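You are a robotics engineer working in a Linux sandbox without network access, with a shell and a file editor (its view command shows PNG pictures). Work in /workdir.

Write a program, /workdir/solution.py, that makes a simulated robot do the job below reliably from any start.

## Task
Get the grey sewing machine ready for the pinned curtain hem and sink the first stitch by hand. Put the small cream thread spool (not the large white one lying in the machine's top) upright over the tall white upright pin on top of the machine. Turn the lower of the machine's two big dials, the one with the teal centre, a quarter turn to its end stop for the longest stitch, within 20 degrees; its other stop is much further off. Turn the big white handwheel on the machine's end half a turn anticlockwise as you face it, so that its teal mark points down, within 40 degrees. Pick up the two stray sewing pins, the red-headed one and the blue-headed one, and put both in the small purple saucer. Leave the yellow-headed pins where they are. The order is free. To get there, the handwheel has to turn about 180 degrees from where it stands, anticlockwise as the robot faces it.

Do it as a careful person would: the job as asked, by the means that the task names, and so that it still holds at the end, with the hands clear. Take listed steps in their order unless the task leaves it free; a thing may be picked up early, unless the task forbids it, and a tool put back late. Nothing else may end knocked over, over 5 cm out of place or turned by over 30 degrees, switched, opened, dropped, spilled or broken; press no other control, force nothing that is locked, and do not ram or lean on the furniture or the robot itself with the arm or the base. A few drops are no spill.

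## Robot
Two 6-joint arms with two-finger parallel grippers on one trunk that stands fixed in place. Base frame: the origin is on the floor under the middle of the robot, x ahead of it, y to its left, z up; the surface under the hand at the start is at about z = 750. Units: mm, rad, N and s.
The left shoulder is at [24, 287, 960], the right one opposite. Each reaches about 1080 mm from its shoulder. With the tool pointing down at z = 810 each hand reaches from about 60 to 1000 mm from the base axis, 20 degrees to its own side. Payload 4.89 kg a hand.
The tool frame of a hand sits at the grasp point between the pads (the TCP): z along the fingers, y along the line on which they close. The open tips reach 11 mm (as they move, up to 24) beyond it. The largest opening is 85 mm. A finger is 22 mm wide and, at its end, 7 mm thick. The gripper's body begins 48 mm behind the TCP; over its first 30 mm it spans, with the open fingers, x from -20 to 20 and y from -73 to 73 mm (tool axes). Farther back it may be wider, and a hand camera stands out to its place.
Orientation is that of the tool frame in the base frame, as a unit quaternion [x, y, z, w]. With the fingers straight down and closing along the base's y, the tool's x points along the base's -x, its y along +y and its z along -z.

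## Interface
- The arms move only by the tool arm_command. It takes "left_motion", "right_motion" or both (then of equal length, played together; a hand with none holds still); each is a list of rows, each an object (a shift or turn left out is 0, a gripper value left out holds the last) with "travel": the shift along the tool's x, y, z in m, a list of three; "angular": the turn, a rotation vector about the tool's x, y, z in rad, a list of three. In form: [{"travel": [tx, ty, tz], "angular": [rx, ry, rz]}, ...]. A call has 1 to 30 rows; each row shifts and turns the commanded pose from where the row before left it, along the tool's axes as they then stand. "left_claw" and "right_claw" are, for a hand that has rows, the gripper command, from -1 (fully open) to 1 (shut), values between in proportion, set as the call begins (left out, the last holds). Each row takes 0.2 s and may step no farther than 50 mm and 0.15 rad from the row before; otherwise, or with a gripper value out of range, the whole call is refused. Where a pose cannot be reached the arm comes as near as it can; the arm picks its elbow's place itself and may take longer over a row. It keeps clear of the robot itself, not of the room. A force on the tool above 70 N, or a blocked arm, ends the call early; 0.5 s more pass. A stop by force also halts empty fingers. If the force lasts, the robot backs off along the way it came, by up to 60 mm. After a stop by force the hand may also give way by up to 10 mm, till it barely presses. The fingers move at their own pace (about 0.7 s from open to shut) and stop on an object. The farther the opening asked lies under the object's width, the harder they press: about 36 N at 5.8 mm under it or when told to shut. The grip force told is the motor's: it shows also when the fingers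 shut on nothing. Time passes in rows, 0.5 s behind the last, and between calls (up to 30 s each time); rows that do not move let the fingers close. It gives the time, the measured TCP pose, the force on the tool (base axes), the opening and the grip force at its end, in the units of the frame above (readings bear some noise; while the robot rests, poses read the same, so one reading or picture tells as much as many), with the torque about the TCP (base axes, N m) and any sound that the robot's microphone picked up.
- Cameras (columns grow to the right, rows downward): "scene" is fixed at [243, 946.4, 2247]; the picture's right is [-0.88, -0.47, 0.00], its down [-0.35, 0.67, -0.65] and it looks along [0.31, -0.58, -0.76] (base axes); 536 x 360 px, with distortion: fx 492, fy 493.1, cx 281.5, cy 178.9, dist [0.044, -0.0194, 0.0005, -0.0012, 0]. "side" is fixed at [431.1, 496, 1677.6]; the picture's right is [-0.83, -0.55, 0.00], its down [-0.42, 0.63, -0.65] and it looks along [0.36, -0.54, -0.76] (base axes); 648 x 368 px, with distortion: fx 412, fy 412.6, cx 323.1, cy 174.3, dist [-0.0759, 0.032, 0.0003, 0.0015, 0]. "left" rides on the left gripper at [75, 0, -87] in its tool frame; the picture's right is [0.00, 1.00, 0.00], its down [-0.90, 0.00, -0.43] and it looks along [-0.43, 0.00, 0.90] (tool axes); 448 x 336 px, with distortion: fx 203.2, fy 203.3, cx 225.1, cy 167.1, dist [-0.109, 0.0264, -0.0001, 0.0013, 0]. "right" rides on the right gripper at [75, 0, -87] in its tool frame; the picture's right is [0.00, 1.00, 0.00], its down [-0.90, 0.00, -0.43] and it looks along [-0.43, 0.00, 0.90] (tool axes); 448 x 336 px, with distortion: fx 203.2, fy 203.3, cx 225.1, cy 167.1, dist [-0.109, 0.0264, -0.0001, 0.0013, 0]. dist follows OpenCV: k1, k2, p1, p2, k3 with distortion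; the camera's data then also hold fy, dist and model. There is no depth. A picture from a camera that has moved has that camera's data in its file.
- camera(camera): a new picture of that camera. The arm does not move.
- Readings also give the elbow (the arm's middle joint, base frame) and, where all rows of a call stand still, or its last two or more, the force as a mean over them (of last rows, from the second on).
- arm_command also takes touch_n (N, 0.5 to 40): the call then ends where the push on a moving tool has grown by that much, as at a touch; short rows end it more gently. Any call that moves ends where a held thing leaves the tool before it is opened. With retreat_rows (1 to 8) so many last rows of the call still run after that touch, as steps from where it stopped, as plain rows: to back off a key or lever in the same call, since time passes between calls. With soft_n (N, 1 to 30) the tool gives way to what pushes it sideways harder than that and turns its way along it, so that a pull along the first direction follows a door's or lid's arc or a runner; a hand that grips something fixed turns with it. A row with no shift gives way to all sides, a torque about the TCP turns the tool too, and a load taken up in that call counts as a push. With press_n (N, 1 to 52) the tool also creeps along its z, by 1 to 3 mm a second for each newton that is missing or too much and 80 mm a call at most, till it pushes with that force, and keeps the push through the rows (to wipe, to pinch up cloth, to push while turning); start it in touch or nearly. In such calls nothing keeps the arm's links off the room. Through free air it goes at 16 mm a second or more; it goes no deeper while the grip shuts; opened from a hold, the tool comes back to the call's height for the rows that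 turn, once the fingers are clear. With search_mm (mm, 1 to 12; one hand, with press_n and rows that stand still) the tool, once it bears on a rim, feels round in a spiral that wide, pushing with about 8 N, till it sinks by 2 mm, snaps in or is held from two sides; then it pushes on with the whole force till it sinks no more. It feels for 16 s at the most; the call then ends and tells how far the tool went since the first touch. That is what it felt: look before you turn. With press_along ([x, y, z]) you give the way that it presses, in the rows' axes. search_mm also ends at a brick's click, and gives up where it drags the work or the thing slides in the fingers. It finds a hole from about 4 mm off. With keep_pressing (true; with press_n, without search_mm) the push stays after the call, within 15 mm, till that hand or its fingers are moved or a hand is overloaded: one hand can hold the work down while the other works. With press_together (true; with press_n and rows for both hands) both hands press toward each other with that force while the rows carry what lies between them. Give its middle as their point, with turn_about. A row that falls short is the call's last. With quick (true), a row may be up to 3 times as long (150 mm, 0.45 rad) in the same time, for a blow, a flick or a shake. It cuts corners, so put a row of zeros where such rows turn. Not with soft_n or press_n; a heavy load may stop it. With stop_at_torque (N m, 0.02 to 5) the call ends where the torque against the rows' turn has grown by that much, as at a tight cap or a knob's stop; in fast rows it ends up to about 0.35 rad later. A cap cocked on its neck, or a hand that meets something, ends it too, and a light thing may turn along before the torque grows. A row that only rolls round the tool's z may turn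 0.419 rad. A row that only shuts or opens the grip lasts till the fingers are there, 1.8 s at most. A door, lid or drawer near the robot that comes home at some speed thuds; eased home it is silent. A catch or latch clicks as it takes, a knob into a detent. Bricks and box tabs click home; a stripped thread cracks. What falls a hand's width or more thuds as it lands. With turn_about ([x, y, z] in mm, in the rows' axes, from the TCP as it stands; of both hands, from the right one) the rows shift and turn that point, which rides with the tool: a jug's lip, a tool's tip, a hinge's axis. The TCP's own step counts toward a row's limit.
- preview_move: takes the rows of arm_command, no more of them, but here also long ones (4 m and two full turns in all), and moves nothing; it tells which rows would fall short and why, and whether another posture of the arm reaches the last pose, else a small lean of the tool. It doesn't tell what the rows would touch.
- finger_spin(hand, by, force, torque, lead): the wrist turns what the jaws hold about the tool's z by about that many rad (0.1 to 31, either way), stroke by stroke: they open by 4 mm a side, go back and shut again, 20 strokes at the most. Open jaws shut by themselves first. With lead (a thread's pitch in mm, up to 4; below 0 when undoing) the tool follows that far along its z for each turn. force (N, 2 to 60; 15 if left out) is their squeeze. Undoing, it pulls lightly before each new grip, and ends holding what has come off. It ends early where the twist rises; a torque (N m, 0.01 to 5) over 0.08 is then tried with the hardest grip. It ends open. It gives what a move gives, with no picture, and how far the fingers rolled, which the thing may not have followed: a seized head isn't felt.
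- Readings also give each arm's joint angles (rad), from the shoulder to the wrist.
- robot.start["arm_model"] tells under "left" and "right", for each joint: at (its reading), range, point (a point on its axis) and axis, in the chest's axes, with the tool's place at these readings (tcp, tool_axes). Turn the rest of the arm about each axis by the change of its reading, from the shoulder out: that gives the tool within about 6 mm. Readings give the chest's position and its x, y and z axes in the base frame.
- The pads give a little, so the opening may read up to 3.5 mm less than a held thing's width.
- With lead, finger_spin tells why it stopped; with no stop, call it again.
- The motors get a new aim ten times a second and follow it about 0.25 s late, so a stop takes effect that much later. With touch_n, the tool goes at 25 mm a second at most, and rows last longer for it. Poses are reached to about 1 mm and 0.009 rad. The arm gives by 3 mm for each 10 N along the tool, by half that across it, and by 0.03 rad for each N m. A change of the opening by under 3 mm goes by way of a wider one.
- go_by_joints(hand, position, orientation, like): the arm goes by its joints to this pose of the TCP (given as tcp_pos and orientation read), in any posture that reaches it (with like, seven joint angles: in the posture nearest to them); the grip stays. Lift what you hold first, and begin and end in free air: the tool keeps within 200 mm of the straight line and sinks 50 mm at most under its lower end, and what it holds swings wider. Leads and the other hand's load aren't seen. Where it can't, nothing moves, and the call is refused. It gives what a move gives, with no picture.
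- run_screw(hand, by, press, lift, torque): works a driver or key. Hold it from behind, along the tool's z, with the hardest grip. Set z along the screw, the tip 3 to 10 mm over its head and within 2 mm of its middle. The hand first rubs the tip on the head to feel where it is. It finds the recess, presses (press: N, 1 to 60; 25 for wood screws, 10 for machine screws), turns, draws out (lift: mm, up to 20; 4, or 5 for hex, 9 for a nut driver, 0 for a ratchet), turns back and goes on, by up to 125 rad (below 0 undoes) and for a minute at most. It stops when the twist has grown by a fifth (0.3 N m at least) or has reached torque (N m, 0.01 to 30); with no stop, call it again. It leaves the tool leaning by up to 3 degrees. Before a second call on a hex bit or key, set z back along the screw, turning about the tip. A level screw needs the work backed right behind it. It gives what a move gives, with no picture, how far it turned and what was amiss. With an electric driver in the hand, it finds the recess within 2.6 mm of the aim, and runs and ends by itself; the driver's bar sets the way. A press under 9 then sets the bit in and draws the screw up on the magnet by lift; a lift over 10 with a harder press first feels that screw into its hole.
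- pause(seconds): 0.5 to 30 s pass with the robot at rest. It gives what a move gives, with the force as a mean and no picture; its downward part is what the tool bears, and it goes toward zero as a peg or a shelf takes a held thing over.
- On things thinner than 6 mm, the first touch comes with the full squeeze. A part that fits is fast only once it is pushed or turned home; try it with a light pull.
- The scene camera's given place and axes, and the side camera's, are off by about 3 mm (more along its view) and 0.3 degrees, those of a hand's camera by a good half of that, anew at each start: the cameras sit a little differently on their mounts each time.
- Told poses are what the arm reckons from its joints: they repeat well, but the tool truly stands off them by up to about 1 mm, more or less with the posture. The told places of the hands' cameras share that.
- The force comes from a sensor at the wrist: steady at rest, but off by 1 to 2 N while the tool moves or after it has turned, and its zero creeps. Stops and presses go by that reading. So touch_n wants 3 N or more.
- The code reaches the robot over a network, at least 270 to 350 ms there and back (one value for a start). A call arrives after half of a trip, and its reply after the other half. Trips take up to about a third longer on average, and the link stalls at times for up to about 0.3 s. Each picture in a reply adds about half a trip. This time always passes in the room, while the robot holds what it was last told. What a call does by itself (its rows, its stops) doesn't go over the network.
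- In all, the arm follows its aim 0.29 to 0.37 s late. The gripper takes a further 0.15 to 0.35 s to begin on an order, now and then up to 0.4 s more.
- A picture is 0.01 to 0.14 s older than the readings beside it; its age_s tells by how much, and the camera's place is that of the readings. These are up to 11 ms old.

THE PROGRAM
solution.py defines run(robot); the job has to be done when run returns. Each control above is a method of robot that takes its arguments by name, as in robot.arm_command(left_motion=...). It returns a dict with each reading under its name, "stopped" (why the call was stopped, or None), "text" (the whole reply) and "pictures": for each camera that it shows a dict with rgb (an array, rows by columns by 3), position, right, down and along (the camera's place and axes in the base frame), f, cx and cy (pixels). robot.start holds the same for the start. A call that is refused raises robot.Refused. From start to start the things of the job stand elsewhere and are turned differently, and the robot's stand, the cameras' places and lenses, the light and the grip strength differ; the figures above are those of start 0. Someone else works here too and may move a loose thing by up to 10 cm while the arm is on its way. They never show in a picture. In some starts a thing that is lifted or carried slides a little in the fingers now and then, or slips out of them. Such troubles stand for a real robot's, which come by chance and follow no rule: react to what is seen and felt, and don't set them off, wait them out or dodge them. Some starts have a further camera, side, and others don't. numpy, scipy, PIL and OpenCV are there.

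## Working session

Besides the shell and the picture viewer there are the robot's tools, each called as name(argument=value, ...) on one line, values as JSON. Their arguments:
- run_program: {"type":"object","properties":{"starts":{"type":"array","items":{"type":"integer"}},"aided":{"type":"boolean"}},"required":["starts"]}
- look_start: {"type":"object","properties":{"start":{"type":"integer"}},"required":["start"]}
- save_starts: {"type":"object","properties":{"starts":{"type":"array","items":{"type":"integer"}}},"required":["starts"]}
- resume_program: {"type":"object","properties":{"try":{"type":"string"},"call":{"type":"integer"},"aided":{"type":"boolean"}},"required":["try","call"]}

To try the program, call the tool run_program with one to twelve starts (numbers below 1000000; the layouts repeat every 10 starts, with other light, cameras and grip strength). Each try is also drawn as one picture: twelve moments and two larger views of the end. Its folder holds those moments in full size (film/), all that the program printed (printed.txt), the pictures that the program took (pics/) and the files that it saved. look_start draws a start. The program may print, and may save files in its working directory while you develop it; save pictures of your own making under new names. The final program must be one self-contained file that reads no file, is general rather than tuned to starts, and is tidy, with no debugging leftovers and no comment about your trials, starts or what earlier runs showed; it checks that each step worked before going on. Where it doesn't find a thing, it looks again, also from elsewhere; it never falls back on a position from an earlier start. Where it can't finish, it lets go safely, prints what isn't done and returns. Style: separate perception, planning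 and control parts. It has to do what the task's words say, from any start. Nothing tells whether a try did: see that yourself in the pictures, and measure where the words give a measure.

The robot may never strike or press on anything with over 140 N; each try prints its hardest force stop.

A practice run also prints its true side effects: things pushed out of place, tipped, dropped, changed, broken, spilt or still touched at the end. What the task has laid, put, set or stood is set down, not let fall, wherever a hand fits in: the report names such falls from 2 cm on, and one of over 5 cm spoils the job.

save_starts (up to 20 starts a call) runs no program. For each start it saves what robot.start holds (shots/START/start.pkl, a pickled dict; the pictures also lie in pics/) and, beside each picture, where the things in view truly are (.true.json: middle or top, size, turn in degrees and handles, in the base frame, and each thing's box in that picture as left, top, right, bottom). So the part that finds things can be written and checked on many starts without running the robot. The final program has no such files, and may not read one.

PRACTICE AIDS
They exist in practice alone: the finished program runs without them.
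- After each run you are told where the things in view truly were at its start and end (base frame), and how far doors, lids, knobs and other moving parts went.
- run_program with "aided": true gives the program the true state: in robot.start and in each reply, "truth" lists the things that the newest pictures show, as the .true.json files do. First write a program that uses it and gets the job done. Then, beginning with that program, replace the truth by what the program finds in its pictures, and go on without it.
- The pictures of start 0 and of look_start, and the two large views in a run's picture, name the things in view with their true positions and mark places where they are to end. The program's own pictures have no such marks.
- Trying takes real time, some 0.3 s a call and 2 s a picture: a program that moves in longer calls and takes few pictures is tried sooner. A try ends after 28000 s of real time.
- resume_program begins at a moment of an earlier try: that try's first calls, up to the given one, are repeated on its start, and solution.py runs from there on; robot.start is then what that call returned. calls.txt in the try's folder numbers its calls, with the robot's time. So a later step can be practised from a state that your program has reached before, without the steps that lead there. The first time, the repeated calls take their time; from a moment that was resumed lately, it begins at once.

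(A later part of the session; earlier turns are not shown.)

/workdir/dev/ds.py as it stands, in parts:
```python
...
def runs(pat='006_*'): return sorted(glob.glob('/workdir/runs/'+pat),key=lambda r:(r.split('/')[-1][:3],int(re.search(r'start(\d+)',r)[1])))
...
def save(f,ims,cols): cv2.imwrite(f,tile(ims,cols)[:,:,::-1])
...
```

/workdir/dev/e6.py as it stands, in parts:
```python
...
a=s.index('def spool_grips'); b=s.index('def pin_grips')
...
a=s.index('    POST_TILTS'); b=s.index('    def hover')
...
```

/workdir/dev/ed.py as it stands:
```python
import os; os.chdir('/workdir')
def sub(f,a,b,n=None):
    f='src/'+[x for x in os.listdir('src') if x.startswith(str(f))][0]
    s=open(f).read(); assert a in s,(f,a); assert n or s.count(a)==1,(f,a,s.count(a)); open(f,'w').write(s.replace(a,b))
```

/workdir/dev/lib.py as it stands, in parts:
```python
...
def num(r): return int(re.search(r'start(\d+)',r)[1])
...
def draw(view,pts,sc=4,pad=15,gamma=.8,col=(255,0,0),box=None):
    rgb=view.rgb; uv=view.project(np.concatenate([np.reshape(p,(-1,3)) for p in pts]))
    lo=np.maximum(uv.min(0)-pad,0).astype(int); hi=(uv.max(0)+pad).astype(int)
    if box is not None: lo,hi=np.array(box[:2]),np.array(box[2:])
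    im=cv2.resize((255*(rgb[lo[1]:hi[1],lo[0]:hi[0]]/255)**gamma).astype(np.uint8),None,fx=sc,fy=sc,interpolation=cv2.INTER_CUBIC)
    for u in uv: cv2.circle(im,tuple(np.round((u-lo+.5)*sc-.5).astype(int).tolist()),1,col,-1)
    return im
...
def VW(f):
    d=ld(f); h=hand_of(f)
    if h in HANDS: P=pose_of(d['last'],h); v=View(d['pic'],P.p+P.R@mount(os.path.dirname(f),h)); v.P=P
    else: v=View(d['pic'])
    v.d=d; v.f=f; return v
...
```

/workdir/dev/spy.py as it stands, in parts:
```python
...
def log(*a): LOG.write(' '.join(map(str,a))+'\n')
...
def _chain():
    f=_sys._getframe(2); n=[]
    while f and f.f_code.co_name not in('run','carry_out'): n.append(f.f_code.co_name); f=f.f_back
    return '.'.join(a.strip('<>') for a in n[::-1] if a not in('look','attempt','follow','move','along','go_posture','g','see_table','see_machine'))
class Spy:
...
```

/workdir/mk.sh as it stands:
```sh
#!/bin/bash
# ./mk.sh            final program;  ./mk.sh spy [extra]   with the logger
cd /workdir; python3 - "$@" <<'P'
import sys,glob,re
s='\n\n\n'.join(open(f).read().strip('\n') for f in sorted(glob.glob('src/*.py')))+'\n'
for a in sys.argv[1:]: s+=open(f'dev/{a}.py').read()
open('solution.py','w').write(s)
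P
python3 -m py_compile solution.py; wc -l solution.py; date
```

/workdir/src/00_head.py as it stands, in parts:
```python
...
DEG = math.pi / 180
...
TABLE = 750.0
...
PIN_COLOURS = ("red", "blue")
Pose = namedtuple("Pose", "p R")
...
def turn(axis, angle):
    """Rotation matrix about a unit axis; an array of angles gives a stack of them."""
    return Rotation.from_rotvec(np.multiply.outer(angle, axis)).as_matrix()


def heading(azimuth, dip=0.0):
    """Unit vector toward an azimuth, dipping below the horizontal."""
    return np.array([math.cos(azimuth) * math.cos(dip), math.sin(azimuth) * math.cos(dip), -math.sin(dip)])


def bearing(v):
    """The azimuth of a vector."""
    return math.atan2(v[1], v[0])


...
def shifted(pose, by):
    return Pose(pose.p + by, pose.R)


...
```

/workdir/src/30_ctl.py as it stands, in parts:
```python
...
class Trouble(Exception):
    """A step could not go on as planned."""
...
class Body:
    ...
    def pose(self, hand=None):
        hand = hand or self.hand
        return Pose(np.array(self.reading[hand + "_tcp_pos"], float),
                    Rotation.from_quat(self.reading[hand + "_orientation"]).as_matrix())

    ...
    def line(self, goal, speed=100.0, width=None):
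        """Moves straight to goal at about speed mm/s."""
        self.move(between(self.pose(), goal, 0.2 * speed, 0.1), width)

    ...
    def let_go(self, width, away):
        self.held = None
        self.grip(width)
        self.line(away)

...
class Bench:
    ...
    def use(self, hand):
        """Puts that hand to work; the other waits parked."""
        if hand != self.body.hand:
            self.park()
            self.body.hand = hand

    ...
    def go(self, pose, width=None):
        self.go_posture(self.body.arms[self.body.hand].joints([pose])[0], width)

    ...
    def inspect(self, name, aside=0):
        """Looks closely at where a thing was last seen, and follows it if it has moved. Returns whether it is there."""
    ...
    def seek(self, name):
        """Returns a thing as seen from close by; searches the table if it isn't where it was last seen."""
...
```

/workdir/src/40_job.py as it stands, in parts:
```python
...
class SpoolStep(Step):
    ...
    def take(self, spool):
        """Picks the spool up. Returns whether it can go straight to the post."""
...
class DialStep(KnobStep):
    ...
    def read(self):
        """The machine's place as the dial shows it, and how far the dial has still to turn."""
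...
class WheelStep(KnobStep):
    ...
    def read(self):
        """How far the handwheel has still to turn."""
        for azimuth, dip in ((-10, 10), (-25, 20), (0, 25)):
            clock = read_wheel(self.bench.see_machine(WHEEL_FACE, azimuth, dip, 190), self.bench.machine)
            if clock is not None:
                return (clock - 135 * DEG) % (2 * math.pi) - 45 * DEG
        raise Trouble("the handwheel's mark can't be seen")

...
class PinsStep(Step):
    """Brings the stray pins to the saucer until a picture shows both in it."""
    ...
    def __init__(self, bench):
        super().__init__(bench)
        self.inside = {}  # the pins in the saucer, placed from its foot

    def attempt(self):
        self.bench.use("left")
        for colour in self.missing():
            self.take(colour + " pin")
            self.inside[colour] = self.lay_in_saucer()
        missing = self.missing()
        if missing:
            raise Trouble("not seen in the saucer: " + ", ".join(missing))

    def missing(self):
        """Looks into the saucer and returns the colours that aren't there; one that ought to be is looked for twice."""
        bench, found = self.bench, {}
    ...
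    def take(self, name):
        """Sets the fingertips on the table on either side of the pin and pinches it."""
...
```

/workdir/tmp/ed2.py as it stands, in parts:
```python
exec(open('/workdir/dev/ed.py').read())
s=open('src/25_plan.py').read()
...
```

```bash
cd /workdir/runs; sed -n '/^150 /,$p' 016_start30/log.txt | sed 's/[T] \[[^]]*\]//g; s/PRINT Working on both stray pins in the saucer//; s/\[(.spool.*), (/(/' | cut -c1-130 | head -70
```

```text
150 209.2 take.line L 1  [762.3, 160.4, 774.4] F [0.6, -0.3, 0.2]  w 19.5 0.2  
151 210.8 take.grip L 1 {'claw': 1.0} [762.3, 160.4, 774.5] F [0.1, -0.1, 0.9]  w 4.0 22.8  
152 212.6 take.line L 4  [761.8, 160.7, 810.5] F [0.4, -0.2, -0.2]  w 4.0 22.8  
153 214.3 lay_in_saucer.go L 4  [714.9, 52.7, 813.5] F [0.8, 0.2, -1.0]  w 4.0 23.3  
# lay_in_saucer 154 ('aucer', [727.0, 45.0, 757.0], 98.0, 0)]
     saucer  [[726.1, 44.85, 750.0]]
155 216.9 lay_in_saucer.feel L 6 {'touch_n': 3} [713.6, 52.8, 788.0] F [-0.1, -0.4, 0.3]  w 4.0 22.9  
156 218.8 lay_in_saucer.let_go.grip L 1 {'claw': 0.74} [713.5, 52.8, 788.0] F [0.0, -0.4, 0.5]  w 10.8 0.0  
157 220.1 lay_in_saucer.let_go.line L 2  [714.8, 52.6, 813.2] F [-0.8, -0.3, -0.1]  w 10.8 0.1  
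158 222.0 take.seek.inspect.see.go L 4 {'claw': -1.0} [775.2, 163.3, 813.8] F [0.0, 0.1, 0.9]  w 85.2 0.0  
# take.seek.inspect.see 159 ('aucer', [727.0, 45.0, 757.0], 98.0, 0)]
     blue pin  None
     blue pin  [[732.8, 46.85, 752.0], [-1.0, -0.02, -0.0]]
160 224.1 take.seek.inspect.see.go L 4 {'claw': -1.0} [734.6, 44.8, 812.6] F [-0.3, -0.1, 1.0]  w 85.2 0.0  
# take.seek.inspect.see 161 ('aucer', [727.0, 45.0, 757.0], 98.0, 0)]
     blue pin  [[733.42, 48.51, 752.0], [-0.97, 0.22, -0.0]]
162 229.4 take.go L 19 {'claw': 0.53} [735.2, 48.9, 811.4] F [-3.8, 1.3, 6.8]  w 20.0 0.0  
# take.last_look 163 ('aucer', [727.0, 45.0, 757.0], 98.0, 0)]
     blue pin  [[729.75, 49.62, 752.0], [-1.0, 0.09, -0.0]]
164 231.2 take.line L 2  [727.2, 49.3, 781.0] F [-3.3, 1.8, 7.0]  w 20.0 0.1  
165 233.2 take.feel L 10 {'touch_n': 3} [728.4, 49.3, 778.9] F [-0.8, -0.1, 0.7]  w 20.0 0.2 STOP 6 (left hand): the force on the 
166 234.3 take.line L 1  [728.4, 49.3, 778.9] F [-0.4, -0.1, -0.1]  w 20.0 0.1  
167 236.1 take.grip L 1 {'claw': 1.0} [729.2, 49.3, 781.6] F [-0.4, 0.3, 4.8]  w 0.0 17.2  
168 238.1 take.let_go.grip L 1 {'claw': 0.53} [729.3, 49.4, 781.8] F [0.2, -0.1, -0.4]  w 20.0 0.0  
169 239.4 take.let_go.line L 2  [733.5, 48.8, 808.6] F [-0.4, 0.3, -0.4]  w 20.0 0.0  
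: the fingers missed the blue pin
170 244.1 missing.seek.inspect.see.go L 19 {'claw': -1.0} [728.3, 44.1, 811.3] F [3.0, -2.0, -5.9]  w 85.2 0.1  
# missing.seek.inspect.see 171 ('aucer', [727.0, 45.0, 757.0], 97.0, 0)]
     saucer  [[727.02, 45.06, 750.0]]
# missing 172 ('aucer', [727.0, 45.0, 757.0], 97.0, 0)]
     find_pin_in_saucer red [[715.65, 47.97, 756.0], [0.99, -0.12, -0.0]]
     find_pin_in_saucer blue [[734.87, 59.35, 756.0], [-0.95, -0.31, -0.0]]
173 246.1 missing.seek.inspect.see.go L 1 {'claw': -1.0} [729.0, 43.0, 811.6] F [2.8, -2.0, -5.8]  w 85.2 0.0  
# missing.seek.inspect.see 174 ('aucer', [727.0, 45.0, 757.0], 97.0, 0)]
     saucer  [[727.04, 45.0, 750.0]]
# missing 175 ('aucer', [727.0, 45.0, 757.0], 97.0, 0)]
     find_pin_in_saucer red [[715.85, 47.94, 756.0], [0.99, -0.12, -0.0]]
     find_pin_in_saucer blue [[735.09, 59.4, 756.0], [-0.95, -0.31, -0.0]]
176 252.9 park L 25 {'claw': -1.0} [312.7, 298.6, 1313.8] F [4.0, -2.5, -8.2]  w 85.2 0.0  
PRINT Done: both stray pins in the saucer
```

```bash
cd /workdir; cat > tmp/ed3.py <<'E'
exec(open('/workdir/dev/ed.py').read())
sub(40,'''        self.inside = {}  # the pins in the saucer, placed from its foot

    def attempt(self):
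        self.bench.use("left")
        for colour in self.missing():
            self.take(colour + " pin")
            self.inside[colour] = self.lay_in_saucer()
        missing = self.missing()
        if missing:
''','''        self.inside = {}  # the pins in the saucer, placed from its foot
        self.orders = itertools.cycle(itertools.permutations(PIN_COLOURS))

    def attempt(self):
        self.bench.use("left")
        missing = self.missing()
        for colour in next(self.orders):
            if colour in missing:
                self.take(colour + " pin")
                self.inside[colour] = self.lay_in_saucer()
                missing = self.missing()
        if missing:
''')
E
python3 tmp/ed3.py; cat > dev/neardish.py <<'E'

# practice only: lets pins go beside the teal dish or the saucer, and runs the pin step alone
_lay=PinsStep.lay_in_saucer; _st={'n':0}
def lay_in_saucer(self):
    _st['n']+=1
    if _st['n']>2: return _lay(self)
    b,body=self.bench,self.body; rng=np.random.default_rng(int(body.robot.start['left_tcp_pos'][0]*10)+_st['n'])
    c,r,az=(np.array(_st['dish'],float),52,rng.uniform(-150,-40)) if _st['n']==1 else ((b.seen.get('saucer') or b.seek('saucer')).foot,37.5,rng.uniform(0,360))
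    head=c+(r+rng.uniform(3,14))*heading(az*DEG); head[2]=TABLE+23
    R0=body.pose().R; R=turn(Z,(az+rng.uniform(-100,100))*DEG-bearing(R0@body.held.shaft))@R0
    P=Pose(head-R@body.held.head,R); b.go(shifted(P,20*Z)); body.line(P); log('DROP',head-c)
    body.lost_at=head; body.let_go(11,shifted(P,20*Z)); raise Trouble('dropped on purpose')
PinsStep.lay_in_saucer=lay_in_saucer
_cam=Spy.camera
def camera(s,camera):
    r=_cam(s,camera)
    for t in r.get('truth') or []:
        if t['name']=='pin dish':
            if _st.get('dish')!=t['centre']: log('DISH',t['centre'])
            _st['dish']=t['centre']
    return r
Spy.camera=camera
for _c in(DialStep,WheelStep,SpoolStep): _c.carry_out=lambda s:'-'
_p2=print
def print(*a):
    if not a[0].endswith('-'): _p2(*a)
E
./mk.sh spy neardish
```

```text
1684 solution.py
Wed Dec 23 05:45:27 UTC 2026
```

run_program(starts=[30,31,33,35,36,37,38,39], aided=true)

```text
start 30: the program ran to its end; ended at 268 s after 141 calls; force stops 0; side effects: none; picture: runs/019_start30/film.png
truly, at the start (base frame, mm): thread spool middle [826.0, 1.0, 778.0], turned 138.0 degrees; upright spool pin top [822.0, -282.0, 1038.0], turned 170.0 degrees; stitch length dial middle [873.0, -191.0, 883.0], turned to 150.0 degrees (shut 0.0, open 240.0); handwheel middle [778.0, -239.0, 976.0], turned to 0.0 degrees (shut 0.0, open 360.0); small saucer middle [727.0, 45.0, 757.0], turned 98.0 degrees
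truly, at the end (base frame, mm): thread spool middle [826.0, 1.0, 778.0], turned 138.0 degrees; upright spool pin top [822.0, -282.0, 1038.0], turned 170.0 degrees; stitch length dial middle [873.0, -191.0, 883.0], turned to 150.0 degrees (shut 0.0, open 240.0); handwheel middle [778.0, -239.0, 976.0], turned to 0.0 degrees (shut 0.0, open 360.0); small saucer middle [716.0, 102.0, 757.0], turned 100.0 degrees; monitor middle [585.0, -430.0, 962.0], turned 90.0 degrees; monitor power button middle [415.0, -395.0, 888.0], slid to -0.0 (shut 0.0, open 2.0)
truly, parts that move: stitch length dial turns from 0 (shut) to 240 (open) degrees: 150 at the start, 150 to 150 on the way, 150 at the end; handwheel turns from 0 (shut) to 360 (open) degrees: 0 at the start, 0 to 0 on the way, 0 at the end; monitor power button slides from 0 (shut) to 2 (open) mm: -0 at the start, -0 to -0 on the way, -0 at the end; winder spindle turns from 0 (shut) to 360 (open) degrees: -0 at the start, -0 to -0 on the way, -0 at the end; stitch dial turns from 0 (shut) to 180 (open) degrees: 0 at the start, 0 to 0 on the way, 0 at the end; stitch width wheel turns from 0 (shut) to 100 (open) degrees: 50 at the start, 50 to 50 on the way, 50 at the end; power switch turns from -14 (shut) to 14 (open) degrees: 14 at the start, 14 to 14 on the way, 14 at the end; needle position wheel turns from 0 (shut) to 100 (open) degrees: 50 at the start, 50 to 50 on the way, 50 at the end
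Working on both stray pins in the saucer: dropped on purpose
Working on both stray pins in the saucer: dropped on purpose
Working on both stray pins in the saucer: the fingers missed the red pin
Working on both stray pins in the saucer: the blue pin is nowhere to be seen
Working on both stray pins in the saucer: the red pin is not seen where it was
Working on both stray pins in the saucer: the blue pin is nowhere to be seen
Not done: both stray pins in the saucer, since the blue pin is nowhere to be seen

start 31: the program ran to its end; ended at 297 s after 155 calls; force stops 0; side effects: none; picture: runs/019_start31/film.png
truly, at the start (base frame, mm): thread spool middle [681.0, 14.0, 778.0], turned 91.0 degrees; upright spool pin top [722.0, -382.0, 1038.0], turned 170.0 degrees; stitch length dial middle [773.0, -291.0, 883.0], turned to 150.0 degrees (shut 0.0, open 240.0); handwheel middle [678.0, -339.0, 976.0], turned to 0.0 degrees (shut 0.0, open 360.0); small saucer middle [598.0, 104.0, 757.0], turned 163.0 degrees; winder spindle middle [728.0, -334.0, 1043.0], turned to -0.0 degrees (shut 0.0, open 360.0); monitor middle [485.0, -530.0, 962.0], turned 90.0 degrees
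truly, at the end (base frame, mm): thread spool middle [681.0, 14.0, 778.0], turned 91.0 degrees; upright spool pin top [722.0, -382.0, 1038.0], turned 170.0 degrees; stitch length dial middle [773.0, -291.0, 883.0], turned to 150.0 degrees (shut 0.0, open 240.0); handwheel middle [678.0, -339.0, 976.0], turned to 0.0 degrees (shut 0.0, open 360.0); small saucer middle [598.0, 104.0, 757.0], turned 163.0 degrees; monitor middle [485.0, -530.0, 962.0], turned 90.0 degrees
truly, parts that move: stitch length dial turns from 0 (shut) to 240 (open) degrees: 150 at the start, 150 to 150 on the way, 150 at the end; handwheel turns from 0 (shut) to 360 (open) degrees: 0 at the start, 0 to 0 on the way, 0 at the end; winder spindle turns from 0 (shut) to 360 (open) degrees: -0 at the start, -0 to -0 on the way, -0 at the end; stitch dial turns from 0 (shut) to 180 (open) degrees: 0 at the start, 0 to 0 on the way, 0 at the end; stitch width wheel turns from 0 (shut) to 100 (open) degrees: 50 at the start, 50 to 50 on the way, 50 at the end; needle position wheel turns from 0 (shut) to 100 (open) degrees: 50 at the start, 50 to 50 on the way, 50 at the end; speed slider slides from 0 (shut) to 44 (open) mm: 22 at the start, 22 to 22 on the way, 22 at the end; thread tension wheel turns from 0 (shut) to 100 (open) degrees: 50 at the start, 50 to 50 on the way, 50 at the end
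Working on both stray pins in the saucer: dropped on purpose
Working on both stray pins in the saucer: dropped on purpose
Working on both stray pins in the saucer: the red pin is not seen where it was
Working on both stray pins in the saucer: the blue pin is nowhere to be seen
Working on both stray pins in the saucer: the fingers missed the red pin
Working on both stray pins in the saucer: the blue pin is nowhere to be seen
Not done: both stray pins in the saucer, since the blue pin is nowhere to be seen

start 33: the program ran to its end; ended at 413 s after 231 calls; force stops 0; side effects: none; picture: runs/019_start33/film.png
truly, at the start (base frame, mm): thread spool middle [850.0, -10.0, 778.0], turned -89.0 degrees; upright spool pin top [822.0, -282.0, 1038.0], turned 170.0 degrees; stitch length dial middle [873.0, -191.0, 883.0], turned to 150.0 degrees (shut 0.0, open 240.0); handwheel middle [778.0, -239.0, 976.0], turned to 0.0 degrees (shut 0.0, open 360.0); small saucer middle [771.0, 67.0, 757.0], turned -150.0 degrees; monitor middle [585.0, -430.0, 962.0], turned 90.0 degrees; monitor power button middle [415.0, -395.0, 888.0], slid to -0.0 (shut 0.0, open 2.0); winder spindle middle [828.0, -234.0, 1043.0], turned to -0.0 degrees (shut 0.0, open 360.0); stitch width wheel middle [871.0, -236.0, 1022.0], turned to 50.0 degrees (shut 0.0, open 100.0)
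truly, at the end (base frame, mm): thread spool middle [850.0, -10.0, 778.0], turned -89.0 degrees; upright spool pin top [822.0, -282.0, 1038.0], turned 170.0 degrees; stitch length dial middle [873.0, -191.0, 883.0], turned to 150.0 degrees (shut 0.0, open 240.0); handwheel middle [778.0, -239.0, 976.0], turned to 0.0 degrees (shut 0.0, open 360.0); small saucer middle [771.0, 67.0, 757.0], turned -150.0 degrees; loose pin middle [803.0, 302.0, 751.0], turned 127.0 degrees; monitor middle [585.0, -430.0, 962.0], turned 90.0 degrees; monitor power button middle [415.0, -395.0, 888.0], slid to -0.0 (shut 0.0, open 2.0)
truly, parts that move: stitch length dial turns from 0 (shut) to 240 (open) degrees: 150 at the start, 150 to 150 on the way, 150 at the end; handwheel turns from 0 (shut) to 360 (open) degrees: 0 at the start, 0 to 0 on the way, 0 at the end; monitor power button slides from 0 (shut) to 2 (open) mm: -0 at the start, -0 to -0 on the way, -0 at the end; winder spindle turns from 0 (shut) to 360 (open) degrees: -0 at the start, -0 to -0 on the way, -0 at the end; stitch width wheel turns from 0 (shut) to 100 (open) degrees: 50 at the start, 50 to 50 on the way, 50 at the end; stitch dial turns from 0 (shut) to 180 (open) degrees: 0 at the start, 0 to 0 on the way, 0 at the end; power switch turns from -14 (shut) to 14 (open) degrees: 14 at the start, 14 to 14 on the way, 14 at the end; needle position wheel turns from 0 (shut) to 100 (open) degrees: 50 at the start, 50 to 50 on the way, 50 at the end
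Working on both stray pins in the saucer: dropped on purpose
Working on both stray pins in the saucer: the fingers missed the blue pin
Working on both stray pins in the saucer: the fingers missed the red pin
Working on both stray pins in the saucer: the fingers missed the blue pin
Working on both stray pins in the saucer: the fingers missed the red pin
Working on both stray pins in the saucer: the fingers missed the blue pin
Working on both stray pins in the saucer: the fingers missed the red pin
Working on both stray pins in the saucer: the fingers missed the blue pin
Working on both stray pins in the saucer: dropped on purpose
Working on both stray pins in the saucer: the blue pin is not seen where it was
Working on both stray pins in the saucer: the red pin is not seen where it was
Working on both stray pins in the saucer: the blue pin is not seen where it was
Working on both stray pins in the saucer: the red pin is not seen where it was
Working on both stray pins in the saucer: the fingers missed the blue pin
Working on both stray pins in the saucer: the red pin is not seen where it was
Working on both stray pins in the saucer: the blue pin is not seen where it was
Working on both stray pins in the saucer: the red pin is not seen where it was
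Working on both stray pins in the saucer: the blue pin is not seen where it was
Working on both stray pins in the saucer: the red pin is not seen where it was
Working on both stray pins in the saucer: the blue pin is not seen where it was
Not done: both stray pins in the saucer, since the blue pin is not seen where it was

start 35: the program ran to its end; ended at 314 s after 159 calls; force stops 0; side effects: none; picture: runs/019_start35/film.png
truly, at the start (base frame, mm): thread spool middle [876.0, 120.0, 778.0], turned 111.0 degrees; upright spool pin top [822.0, -282.0, 1038.0], turned 170.0 degrees; stitch length dial middle [873.0, -191.0, 883.0], turned to 150.0 degrees (shut 0.0, open 240.0); handwheel middle [778.0, -239.0, 976.0], turned to 0.0 degrees (shut 0.0, open 360.0); small saucer middle [704.0, -24.0, 757.0], turned 172.0 degrees; monitor middle [585.0, -430.0, 962.0], turned 90.0 degrees; monitor power button middle [415.0, -395.0, 888.0], slid to -0.0 (shut 0.0, open 2.0); winder spindle middle [828.0, -234.0, 1043.0], turned to -0.0 degrees (shut 0.0, open 360.0)
truly, at the end (base frame, mm): thread spool middle [876.0, 120.0, 778.0], turned 111.0 degrees; upright spool pin top [822.0, -282.0, 1038.0], turned 170.0 degrees; stitch length dial middle [873.0, -191.0, 883.0], turned to 150.0 degrees (shut 0.0, open 240.0); handwheel middle [778.0, -239.0, 976.0], turned to 0.0 degrees (shut 0.0, open 360.0); small saucer middle [704.0, -24.0, 757.0], turned 172.0 degrees; monitor middle [585.0, -430.0, 962.0], turned 90.0 degrees; monitor power button middle [415.0, -395.0, 888.0], slid to -0.0 (shut 0.0, open 2.0)
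truly, parts that move: stitch length dial turns from 0 (shut) to 240 (open) degrees: 150 at the start, 150 to 150 on the way, 150 at the end; handwheel turns from 0 (shut) to 360 (open) degrees: 0 at the start, 0 to 0 on the way, 0 at the end; monitor power button slides from 0 (shut) to 2 (open) mm: -0 at the start, -0 to -0 on the way, -0 at the end; winder spindle turns from 0 (shut) to 360 (open) degrees: -0 at the start, -0 to -0 on the way, -0 at the end; stitch dial turns from 0 (shut) to 180 (open) degrees: 0 at the start, 0 to 0 on the way, 0 at the end; stitch width wheel turns from 0 (shut) to 100 (open) degrees: 50 at the start, 50 to 50 on the way, 50 at the end; needle position wheel turns from 0 (shut) to 100 (open) degrees: 50 at the start, 50 to 50 on the way, 50 at the end; thread tension wheel turns from 0 (shut) to 100 (open) degrees: 50 at the start, 50 to 50 on the way, 50 at the end
Working on both stray pins in the saucer: dropped on purpose
Working on both stray pins in the saucer: dropped on purpose
Working on both stray pins in the saucer: the fingers missed the red pin
Working on both stray pins in the saucer: the blue pin is nowhere to be seen
Working on both stray pins in the saucer: the blue pin is nowhere to be seen
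Not done: both stray pins in the saucer, since the blue pin is nowhere to be seen

start 36: the program ran to its end; ended at 424 s after 221 calls; force stops 0; side effects: none; picture: runs/019_start36/film.png
truly, at the start (base frame, mm): thread spool middle [799.0, 120.0, 778.0], turned 153.0 degrees; upright spool pin top [822.0, -282.0, 1038.0], turned 170.0 degrees; stitch length dial middle [873.0, -191.0, 883.0], turned to 150.0 degrees (shut 0.0, open 240.0); handwheel middle [778.0, -239.0, 976.0], turned to 0.0 degrees (shut 0.0, open 360.0); small saucer middle [710.0, -33.0, 757.0], turned 14.0 degrees
truly, at the end (base frame, mm): thread spool middle [799.0, 119.0, 778.0], turned 153.0 degrees; upright spool pin top [822.0, -282.0, 1038.0], turned 170.0 degrees; stitch length dial middle [873.0, -191.0, 883.0], turned to 150.0 degrees (shut 0.0, open 240.0); handwheel middle [778.0, -239.0, 976.0], turned to 0.0 degrees (shut 0.0, open 360.0); small saucer middle [719.0, -42.0, 757.0], turned 12.0 degrees; monitor middle [585.0, -430.0, 962.0], turned 90.0 degrees; monitor power button middle [415.0, -395.0, 888.0], slid to -0.0 (shut 0.0, open 2.0)
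truly, parts that move: stitch length dial turns from 0 (shut) to 240 (open) degrees: 150 at the start, 150 to 150 on the way, 150 at the end; handwheel turns from 0 (shut) to 360 (open) degrees: 0 at the start, 0 to 0 on the way, 0 at the end; monitor power button slides from 0 (shut) to 2 (open) mm: -0 at the start, -0 to -0 on the way, -0 at the end; stitch dial turns from 0 (shut) to 180 (open) degrees: 0 at the start, 0 to 0 on the way, 0 at the end; stitch width wheel turns from 0 (shut) to 100 (open) degrees: 50 at the start, 50 to 50 on the way, 50 at the end; needle position wheel turns from 0 (shut) to 100 (open) degrees: 50 at the start, 50 to 50 on the way, 50 at the end; thread tension wheel turns from 0 (shut) to 100 (open) degrees: 50 at the start, 50 to 50 on the way, 50 at the end; reverse lever slides from 0 (shut) to 13 (open) mm: -0 at the start, -0 to -0 on the way, -0 at the end
Working on both stray pins in the saucer: the fingers missed the red pin
Working on both stray pins in the saucer: dropped on purpose
Working on both stray pins in the saucer: dropped on purpose
Working on both stray pins in the saucer: the blue pin is not seen where it was
Working on both stray pins in the saucer: the fingers missed the red pin
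Working on both stray pins in the saucer: the blue pin is not seen where it was
Working on both stray pins in the saucer: the fingers missed the red pin
Working on both stray pins in the saucer: the blue pin is not seen where it was
Working on both stray pins in the saucer: the blue pin is not seen where it was
Working on both stray pins in the saucer: the fingers missed the blue pin
Working on both stray pins in the saucer: the blue pin is not seen where it was
Working on both stray pins in the saucer: the blue pin is nowhere to be seen
Not done: both stray pins in the saucer, since the blue pin is nowhere to be seen

start 37: the program ran to its end; ended at 215 s after 119 calls; force stops 0; side effects: none; picture: runs/019_start37/film.png
truly, at the start (base frame, mm): thread spool middle [859.0, 66.0, 778.0], turned -145.0 degrees; upright spool pin top [872.0, -282.0, 1038.0], turned 170.0 degrees; stitch length dial middle [923.0, -191.0, 883.0], turned to 150.0 degrees (shut 0.0, open 240.0); handwheel middle [828.0, -239.0, 976.0], turned to 0.0 degrees (shut 0.0, open 360.0); small saucer middle [948.0, 118.0, 757.0], turned 62.0 degrees; monitor middle [635.0, -430.0, 962.0], turned 90.0 degrees; monitor power button middle [465.0, -395.0, 888.0], slid to -0.0 (shut 0.0, open 2.0); winder spindle middle [878.0, -234.0, 1043.0], turned to -0.0 degrees (shut 0.0, open 360.0)
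truly, at the end (base frame, mm): thread spool middle [859.0, 66.0, 778.0], turned -145.0 degrees; upright spool pin top [872.0, -282.0, 1038.0], turned 170.0 degrees; stitch length dial middle [923.0, -191.0, 883.0], turned to 150.0 degrees (shut 0.0, open 240.0); handwheel middle [828.0, -239.0, 976.0], turned to 0.0 degrees (shut 0.0, open 360.0); loose pin middle [952.0, 114.0, 755.0], turned 165.0 degrees; small saucer middle [948.0, 118.0, 757.0], turned 62.0 degrees; loose pin middle [945.0, 123.0, 755.0], turned -15.0 degrees
truly, parts that move: stitch length dial turns from 0 (shut) to 240 (open) degrees: 150 at the start, 150 to 150 on the way, 150 at the end; handwheel turns from 0 (shut) to 360 (open) degrees: 0 at the start, 0 to 0 on the way, 0 at the end; monitor power button slides from 0 (shut) to 2 (open) mm: -0 at the start, -0 to -0 on the way, -0 at the end; winder spindle turns from 0 (shut) to 360 (open) degrees: -0 at the start, -0 to -0 on the way, -0 at the end; stitch dial turns from 0 (shut) to 180 (open) degrees: 0 at the start, 0 to 0 on the way, 0 at the end; stitch width wheel turns from 0 (shut) to 100 (open) degrees: 50 at the start, 50 to 50 on the way, 50 at the end; needle position wheel turns from 0 (shut) to 100 (open) degrees: 50 at the start, 50 to 50 on the way, 50 at the end; thread tension wheel turns from 0 (shut) to 100 (open) degrees: 50 at the start, 50 to 50 on the way, 50 at the end
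Working on both stray pins in the saucer: dropped on purpose
Working on both stray pins in the saucer: dropped on purpose
Working on both stray pins in the saucer: it slipped from the fingers
Working on both stray pins in the saucer: the fingers missed the blue pin
Working on both stray pins in the saucer: the fingers missed the blue pin
Done: both stray pins in the saucer

start 38: the program ran to its end; ended at 405 s after 222 calls; force stops 1, the hardest at 70 N; side effects: none; picture: runs/019_start38/film.png
truly, at the start (base frame, mm): thread spool middle [831.0, -44.0, 778.0], turned -77.0 degrees; upright spool pin top [772.0, -332.0, 1038.0], turned 170.0 degrees; stitch length dial middle [823.0, -241.0, 883.0], turned to 150.0 degrees (shut 0.0, open 240.0); handwheel middle [728.0, -289.0, 976.0], turned to 0.0 degrees (shut 0.0, open 360.0); small saucer middle [745.0, 46.0, 757.0], turned -84.0 degrees; monitor middle [535.0, -480.0, 962.0], turned 90.0 degrees; monitor power button middle [365.0, -445.0, 888.0], slid to -0.0 (shut 0.0, open 2.0)
truly, at the end (base frame, mm): thread spool middle [831.0, -44.0, 778.0], turned -77.0 degrees; upright spool pin top [772.0, -332.0, 1038.0], turned 170.0 degrees; stitch length dial middle [823.0, -241.0, 883.0], turned to 150.0 degrees (shut 0.0, open 240.0); handwheel middle [728.0, -289.0, 976.0], turned to 0.0 degrees (shut 0.0, open 360.0); loose pin middle [738.0, 43.0, 755.0], turned -15.0 degrees; small saucer middle [745.0, 46.0, 757.0], turned -84.0 degrees; loose pin middle [750.0, 46.0, 755.0], turned 164.0 degrees; monitor middle [535.0, -480.0, 962.0], turned 90.0 degrees
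truly, parts that move: stitch length dial turns from 0 (shut) to 240 (open) degrees: 150 at the start, 150 to 150 on the way, 150 at the end; handwheel turns from 0 (shut) to 360 (open) degrees: 0 at the start, 0 to 0 on the way, 0 at the end; monitor power button slides from 0 (shut) to 2 (open) mm: -0 at the start, -0 to -0 on the way, -0 at the end; stitch dial turns from 0 (shut) to 180 (open) degrees: 0 at the start, 0 to 0 on the way, 0 at the end; stitch width wheel turns from 0 (shut) to 100 (open) degrees: 50 at the start, 50 to 50 on the way, 50 at the end; needle position wheel turns from 0 (shut) to 100 (open) degrees: 50 at the start, 50 to 50 on the way, 50 at the end; thread tension wheel turns from 0 (shut) to 100 (open) degrees: 50 at the start, 50 to 50 on the way, 50 at the end; reverse lever slides from 0 (shut) to 13 (open) mm: -0 at the start, -0 to -0 on the way, -0 at the end
Working on both stray pins in the saucer: dropped on purpose
Working on both stray pins in the saucer: dropped on purpose
Working on both stray pins in the saucer: the fingers missed the red pin
Working on both stray pins in the saucer: the fingers missed the red pin
Working on both stray pins in the saucer: the fingers missed the red pin
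Working on both stray pins in the saucer: the fingers missed the red pin
Working on both stray pins in the saucer: the fingers missed the red pin
Working on both stray pins in the saucer: the fingers missed the red pin
Working on both stray pins in the saucer: the fingers missed the red pin
Working on both stray pins in the saucer: the fingers missed the red pin
Working on both stray pins in the saucer: the fingers missed the red pin
Working on both stray pins in the saucer: the fingers missed the red pin
Done: both stray pins in the saucer

start 39: the program ran to its end; ended at 259 s after 130 calls; force stops 0; side effects: none; picture: runs/019_start39/film.png
truly, at the start (base frame, mm): thread spool middle [716.0, 179.0, 778.0], turned 138.0 degrees; upright spool pin top [822.0, -332.0, 1038.0], turned 170.0 degrees; stitch length dial middle [873.0, -241.0, 883.0], turned to 150.0 degrees (shut 0.0, open 240.0); handwheel middle [778.0, -289.0, 976.0], turned to 0.0 degrees (shut 0.0, open 360.0); small saucer middle [921.0, 132.0, 757.0], turned -158.0 degrees; monitor middle [585.0, -480.0, 962.0], turned 90.0 degrees; winder spindle middle [828.0, -284.0, 1043.0], turned to -0.0 degrees (shut 0.0, open 360.0); monitor power button middle [415.0, -445.0, 888.0], slid to -0.0 (shut 0.0, open 2.0); stitch width wheel middle [871.0, -286.0, 1022.0], turned to 50.0 degrees (shut 0.0, open 100.0)
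truly, at the end (base frame, mm): thread spool middle [718.0, 179.0, 778.0], turned 145.0 degrees; upright spool pin top [822.0, -332.0, 1038.0], turned 170.0 degrees; stitch length dial middle [873.0, -241.0, 883.0], turned to 150.0 degrees (shut 0.0, open 240.0); handwheel middle [778.0, -289.0, 976.0], turned to 0.0 degrees (shut 0.0, open 360.0); small saucer middle [921.0, 132.0, 757.0], turned -158.0 degrees
truly, parts that move: stitch length dial turns from 0 (shut) to 240 (open) degrees: 150 at the start, 150 to 150 on the way, 150 at the end; handwheel turns from 0 (shut) to 360 (open) degrees: 0 at the start, 0 to 0 on the way, 0 at the end; winder spindle turns from 0 (shut) to 360 (open) degrees: -0 at the start, -0 to -0 on the way, -0 at the end; monitor power button slides from 0 (shut) to 2 (open) mm: -0 at the start, -0 to -0 on the way, -0 at the end; stitch width wheel turns from 0 (shut) to 100 (open) degrees: 50 at the start, 50 to 50 on the way, 50 at the end; stitch dial turns from 0 (shut) to 180 (open) degrees: 0 at the start, 0 to 0 on the way, 0 at the end; needle position wheel turns from 0 (shut) to 100 (open) degrees: 50 at the start, 50 to 50 on the way, 50 at the end; thread tension wheel turns from 0 (shut) to 100 (open) degrees: 50 at the start, 50 to 50 on the way, 50 at the end
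Working on both stray pins in the saucer: dropped on purpose
Working on both stray pins in the saucer: dropped on purpose
Working on both stray pins in the saucer: it is out of reach
Working on both stray pins in the saucer: the blue pin is nowhere to be seen
Working on both stray pins in the saucer: the red pin is not seen where it was
Working on both stray pins in the saucer: the arm fell short of its aim
Working on both stray pins in the saucer: the blue pin is nowhere to be seen
Not done: both stray pins in the saucer, since the blue pin is nowhere to be seen
```

```bash
cd /workdir/runs; for n in 30 31 33 35 36 37 38 39; do echo == $n $(grep -E "DROP|DISH" 019_start$n/log.txt | sed 's/\(\.[0-9]\)[0-9]*/\1/g'); done; grep -B9 -A3 -E "70 N|force on the tool (was|went|rose)|above" 019_start38/log.txt | sed 's/[T] \[[^]]*\]//g; s/\[(.spool.*), (/(/' | cut -c1-170 | head -30; grep -B7 "fell short" 019_start39/log.txt | sed 's/[T] \[[^]]*\]//g;' | cut -c1-170
cd ../tmp; cat > e8.py <<'E'
import sys; sys.path.insert(0,'/workdir/dev')
from lib import *
ims=[]
for r in runs('019_*'):
    L=open(r+'/log.txt').read().split('\n'); on=False; k=0
    for i,l in enumerate(L):
        on|=l.startswith('DROP')
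        m=re.match(r'# (take\S*(inspect.see|last_look)) (\d+)',l)
        if m and on and k<6:
            f=glob.glob(f'{r}/v{int(m[3]):03d}_*.pkl')[0]; v=VW(f); k+=1
            ps=[re.match(r'\s+(red pin|blue pin)\s+(\[.*)',x) for x in L[i+1:i+3]]; ps=[np.array(eval(p[2])) for p in ps if p]
            c=(225,167) if 'insp' in m[1] else (225,185)
            im=draw(v,[[p[0]-5*p[1],p[0]+42*p[1]] for p in ps] or [np.zeros(3)],2.2,box=(c[0]-50,c[1]-36,c[0]+50,c[1]+36))
            cv2.putText(im,f'{num(r)} {m[3]} '+L[i+1].split()[0]+('' if ps else ' none'),(2,12),0,.4,(255,255,0),1); ims.append(im)
    ims+=[ims[0]*0]*(6-k)
save('z.png',ims,6)
E
OMP_NUM_THREADS=1 python3 e8.py
```

```text
== 30 DISH [695.0, 315.0, 759.0] DROP [-48.6 -39.8 14. ] DROP [-42.2 13.6 23. ]
== 31 DISH [595.0, 215.0, 759.0] DROP [ 22.6 -51.8 14. ] DROP [-42.1 -1.0 23. ] DISH [593.0, 217.0, 759.0]
== 33 DISH [695.0, 315.0, 759.0] DROP [-40.0 -46.6 14. ] DROP [36.3 18.5 23. ]
== 35 DISH [695.0, 315.0, 759.0] DROP [ 38.1 -50.7 14. ] DROP [ -9.3 -45.0 23. ]
== 36 DISH [695.0, 315.0, 759.0] DROP [-37.8 -46.3 14. ] DROP [-30.8 38.8 23. ] DISH [694.0, 315.0, 759.0]
== 37 DISH [745.0, 315.0, 759.0] DROP [ 43.4 -40.6 14. ] DROP [-44.9 10.5 23. ]
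== 38 DISH [645.0, 265.0, 759.0] DROP [ 25.3 -54.2 14. ] DROP [ 8.0 42.6 23. ]
== 39 DISH [695.0, 265.0, 759.0] DROP [ -0.4 -59.8 14. ] DROP [-14.2 -38.0 23. ]
166 303.1 take.seek.inspect.see.go L 6 {'claw': -1.0} [647.4, 196.8, 813.6] F [-0.3, 0.8, -1.1]  w 85.2 0.0  
# take.seek.inspect.see.camera 167 ('aucer', [745.0, 46.0, 757.0], -84.0, 0)]
     red pin  [[645.07, 198.21, 752.0], [-0.83, -0.56, -0.0]]
168 307.0 take.go L 12 {'claw': 0.53} [646.9, 201.1, 811.4] F [0.0, 2.1, -1.8]  w 20.4 0.1  
# take.last_look.camera 169 ('aucer', [745.0, 46.0, 757.0], -84.0, 0)]
     red pin  [[644.51, 198.53, 752.0], [-0.95, 0.31, -0.0]]
170 310.5 take.feel L 6 {'touch_n': 4} [643.5, 197.0, 782.1] F [0.1, -0.1, 0.2]  w 20.4 0.1  
171 313.3 take.feel L 11 {'touch_n': 3} [644.0, 196.5, 775.6] F [0.0, 0.7, 0.4]  w 20.4 0.2 STOP 10 (left hand): the force on the tool changed by as much as was asked 
172 314.5 take.line L 1  [644.1, 196.6, 775.6] F [-0.1, 0.7, 0.3]  w 20.4 0.0  
173 315.9 take.grip L 1 {'claw': 1.0} [644.6, 196.8, 777.6] F [-1.2, 0.3, 3.1]  w 0.0 26.2 STOP 1 (left hand): the force on the tool passed its limit at 70 N (the reading
174 317.8 take.let_go.grip L 1 {'claw': 0.53} [644.7, 196.9, 777.0] F [-0.7, 0.4, 0.0]  w 20.1 0.0  ['stops so far: 1, the hardest at 70 N']
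175 319.1 take.let_go.line L 2  [646.0, 201.7, 810.9] F [-0.5, 0.1, -0.4]  w 20.1 0.0  ['stops so far: 1, the hardest at 70 N']
PRINT Working on both stray pins in the saucer: the fingers missed the red pin
176 322.2 missing.seek.inspect.see.go L 11 {'claw': -1.0} [747.3, 45.8, 813.0] F [-0.8, -0.9, 0.7]  w 84.8 0.0  ['stops so far: 1, the hardest at 70 N']
# missing.seek.inspect.see.camera 177 ('aucer', [745.0, 46.0, 757.0], -84.0, 0)]
     saucer  [[745.11, 46.14, 750.0]]
# missing.camera 178 ('aucer', [745.0, 46.0, 757.0], -84.0, 0)]
     find_pin_in_saucer red None
     find_pin_in_saucer blue [[732.64, 49.98, 756.0], [0.96, -0.28, -0.0]]
179 326.2 take.seek.inspect.see.go L 6 {'claw': -1.0} [647.7, 197.3, 812.9] F [-0.6, -1.2, 0.3]  w 84.8 0.0  ['stops so far: 1, the hardest at 70 N']
# take.seek.inspect.see.camera 180 ('aucer', [745.0, 46.0, 757.0], -84.0, 0)]
     red pin  [[645.95, 197.33, 752.0], [-0.85, -0.53, -0.0]]
181 331.8 take.go L 16 {'claw': 0.53} [639.8, 190.8, 811.2] F [-0.7, 0.1, 0.0]  w 20.1 0.0  ['stops so far: 1, the hardest at 70 N']
# take.last_look.camera 182 ('aucer', [745.0, 46.0, 757.0], -84.0, 0)]
     red pin  [[645.7, 197.18, 752.0], [-0.87, -0.48, -0.0]]
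183 334.6 take.feel L 7 {'touch_n': 4} [639.2, 191.3, 780.0] F [0.7, -0.1, 0.1]  w 20.1 0.1  ['stops so far: 1, the hardest at 70 N']
184 337.5 take.feel L 10 {'touch_n': 3} [639.7, 190.5, 774.0] F [0.1, -0.6, 0.2]  w 20.1 0.1 STOP 9 (left hand): the force on the tool changed by as much as was asked ['s
185 338.6 take.line L 1  [639.6, 190.5, 774.0] F [0.2, -0.6, 0.0]  w 20.1 0.1  ['stops so far: 1, the hardest at 70 N']
186 340.4 take.grip L 1 {'claw': 1.0} [639.8, 190.7, 776.8] F [-0.9, -0.1, 6.3]  w 0.0 25.7  ['stops so far: 1, the hardest at 70 N']
187 342.3 take.let_go.grip L 1 {'claw': 0.53} [639.7, 190.6, 777.0] F [0.1, -0.6, -0.2]  w 20.1 0.1  ['stops so far: 1, the hardest at 70 N']
     red pin  [[693.34, 202.26, 752.0], [-0.78, 0.63, -0.0]]
91 173.7 take.go L 23 {'claw': 0.53} [701.2, 199.2, 827.4] F [4.5, -1.8, 29.1]  w 24.0 9.9  
# take.last_look.camera 92 [('spool', [716.0, 181.0, 779.0], 144.0, 6), ('aucer', [921.0, 132.0, 757.0], -158.0, 0)]
     red pin  None
     red pin  None
PRINT Working on both stray pins in the saucer: the red pin is not seen where it was
93 180.6 missing.seek.inspect.see.go L 26 {'claw': -1.0} [915.5, 131.7, 786.2] F [-0.2, -0.1, 0.0]  w 85.2 0.1  
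PRINT Working on both stray pins in the saucer: the arm fell short of its aimTraceback (most recent call last):
  File "/workdir/tmp/e8.py", line 15, in <module>
    ims+=[ims[0]*0]*(6-k)
          ~~~^^^
IndexError: list index out of range
```

View /workdir/tmp/z.png

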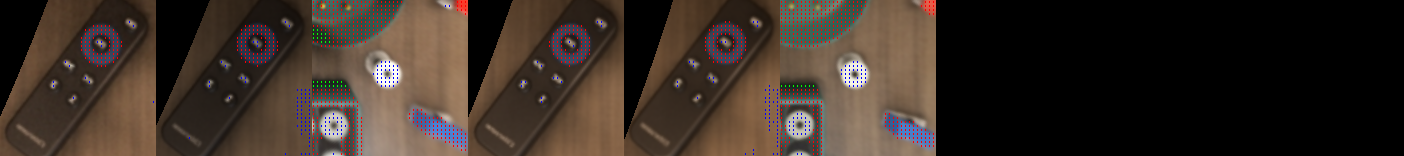

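```bash
cd /workdir/runs; sed -i 's/\.camera / /' 019_*/log.txt; sed -i "s/'see_table','see_machine'/'see_table','see_machine','camera'/" ../dev/spy.py; cd ../tmp; OMP_NUM_THREADS=1 python3 e8.py
```

```text
(no output)
```

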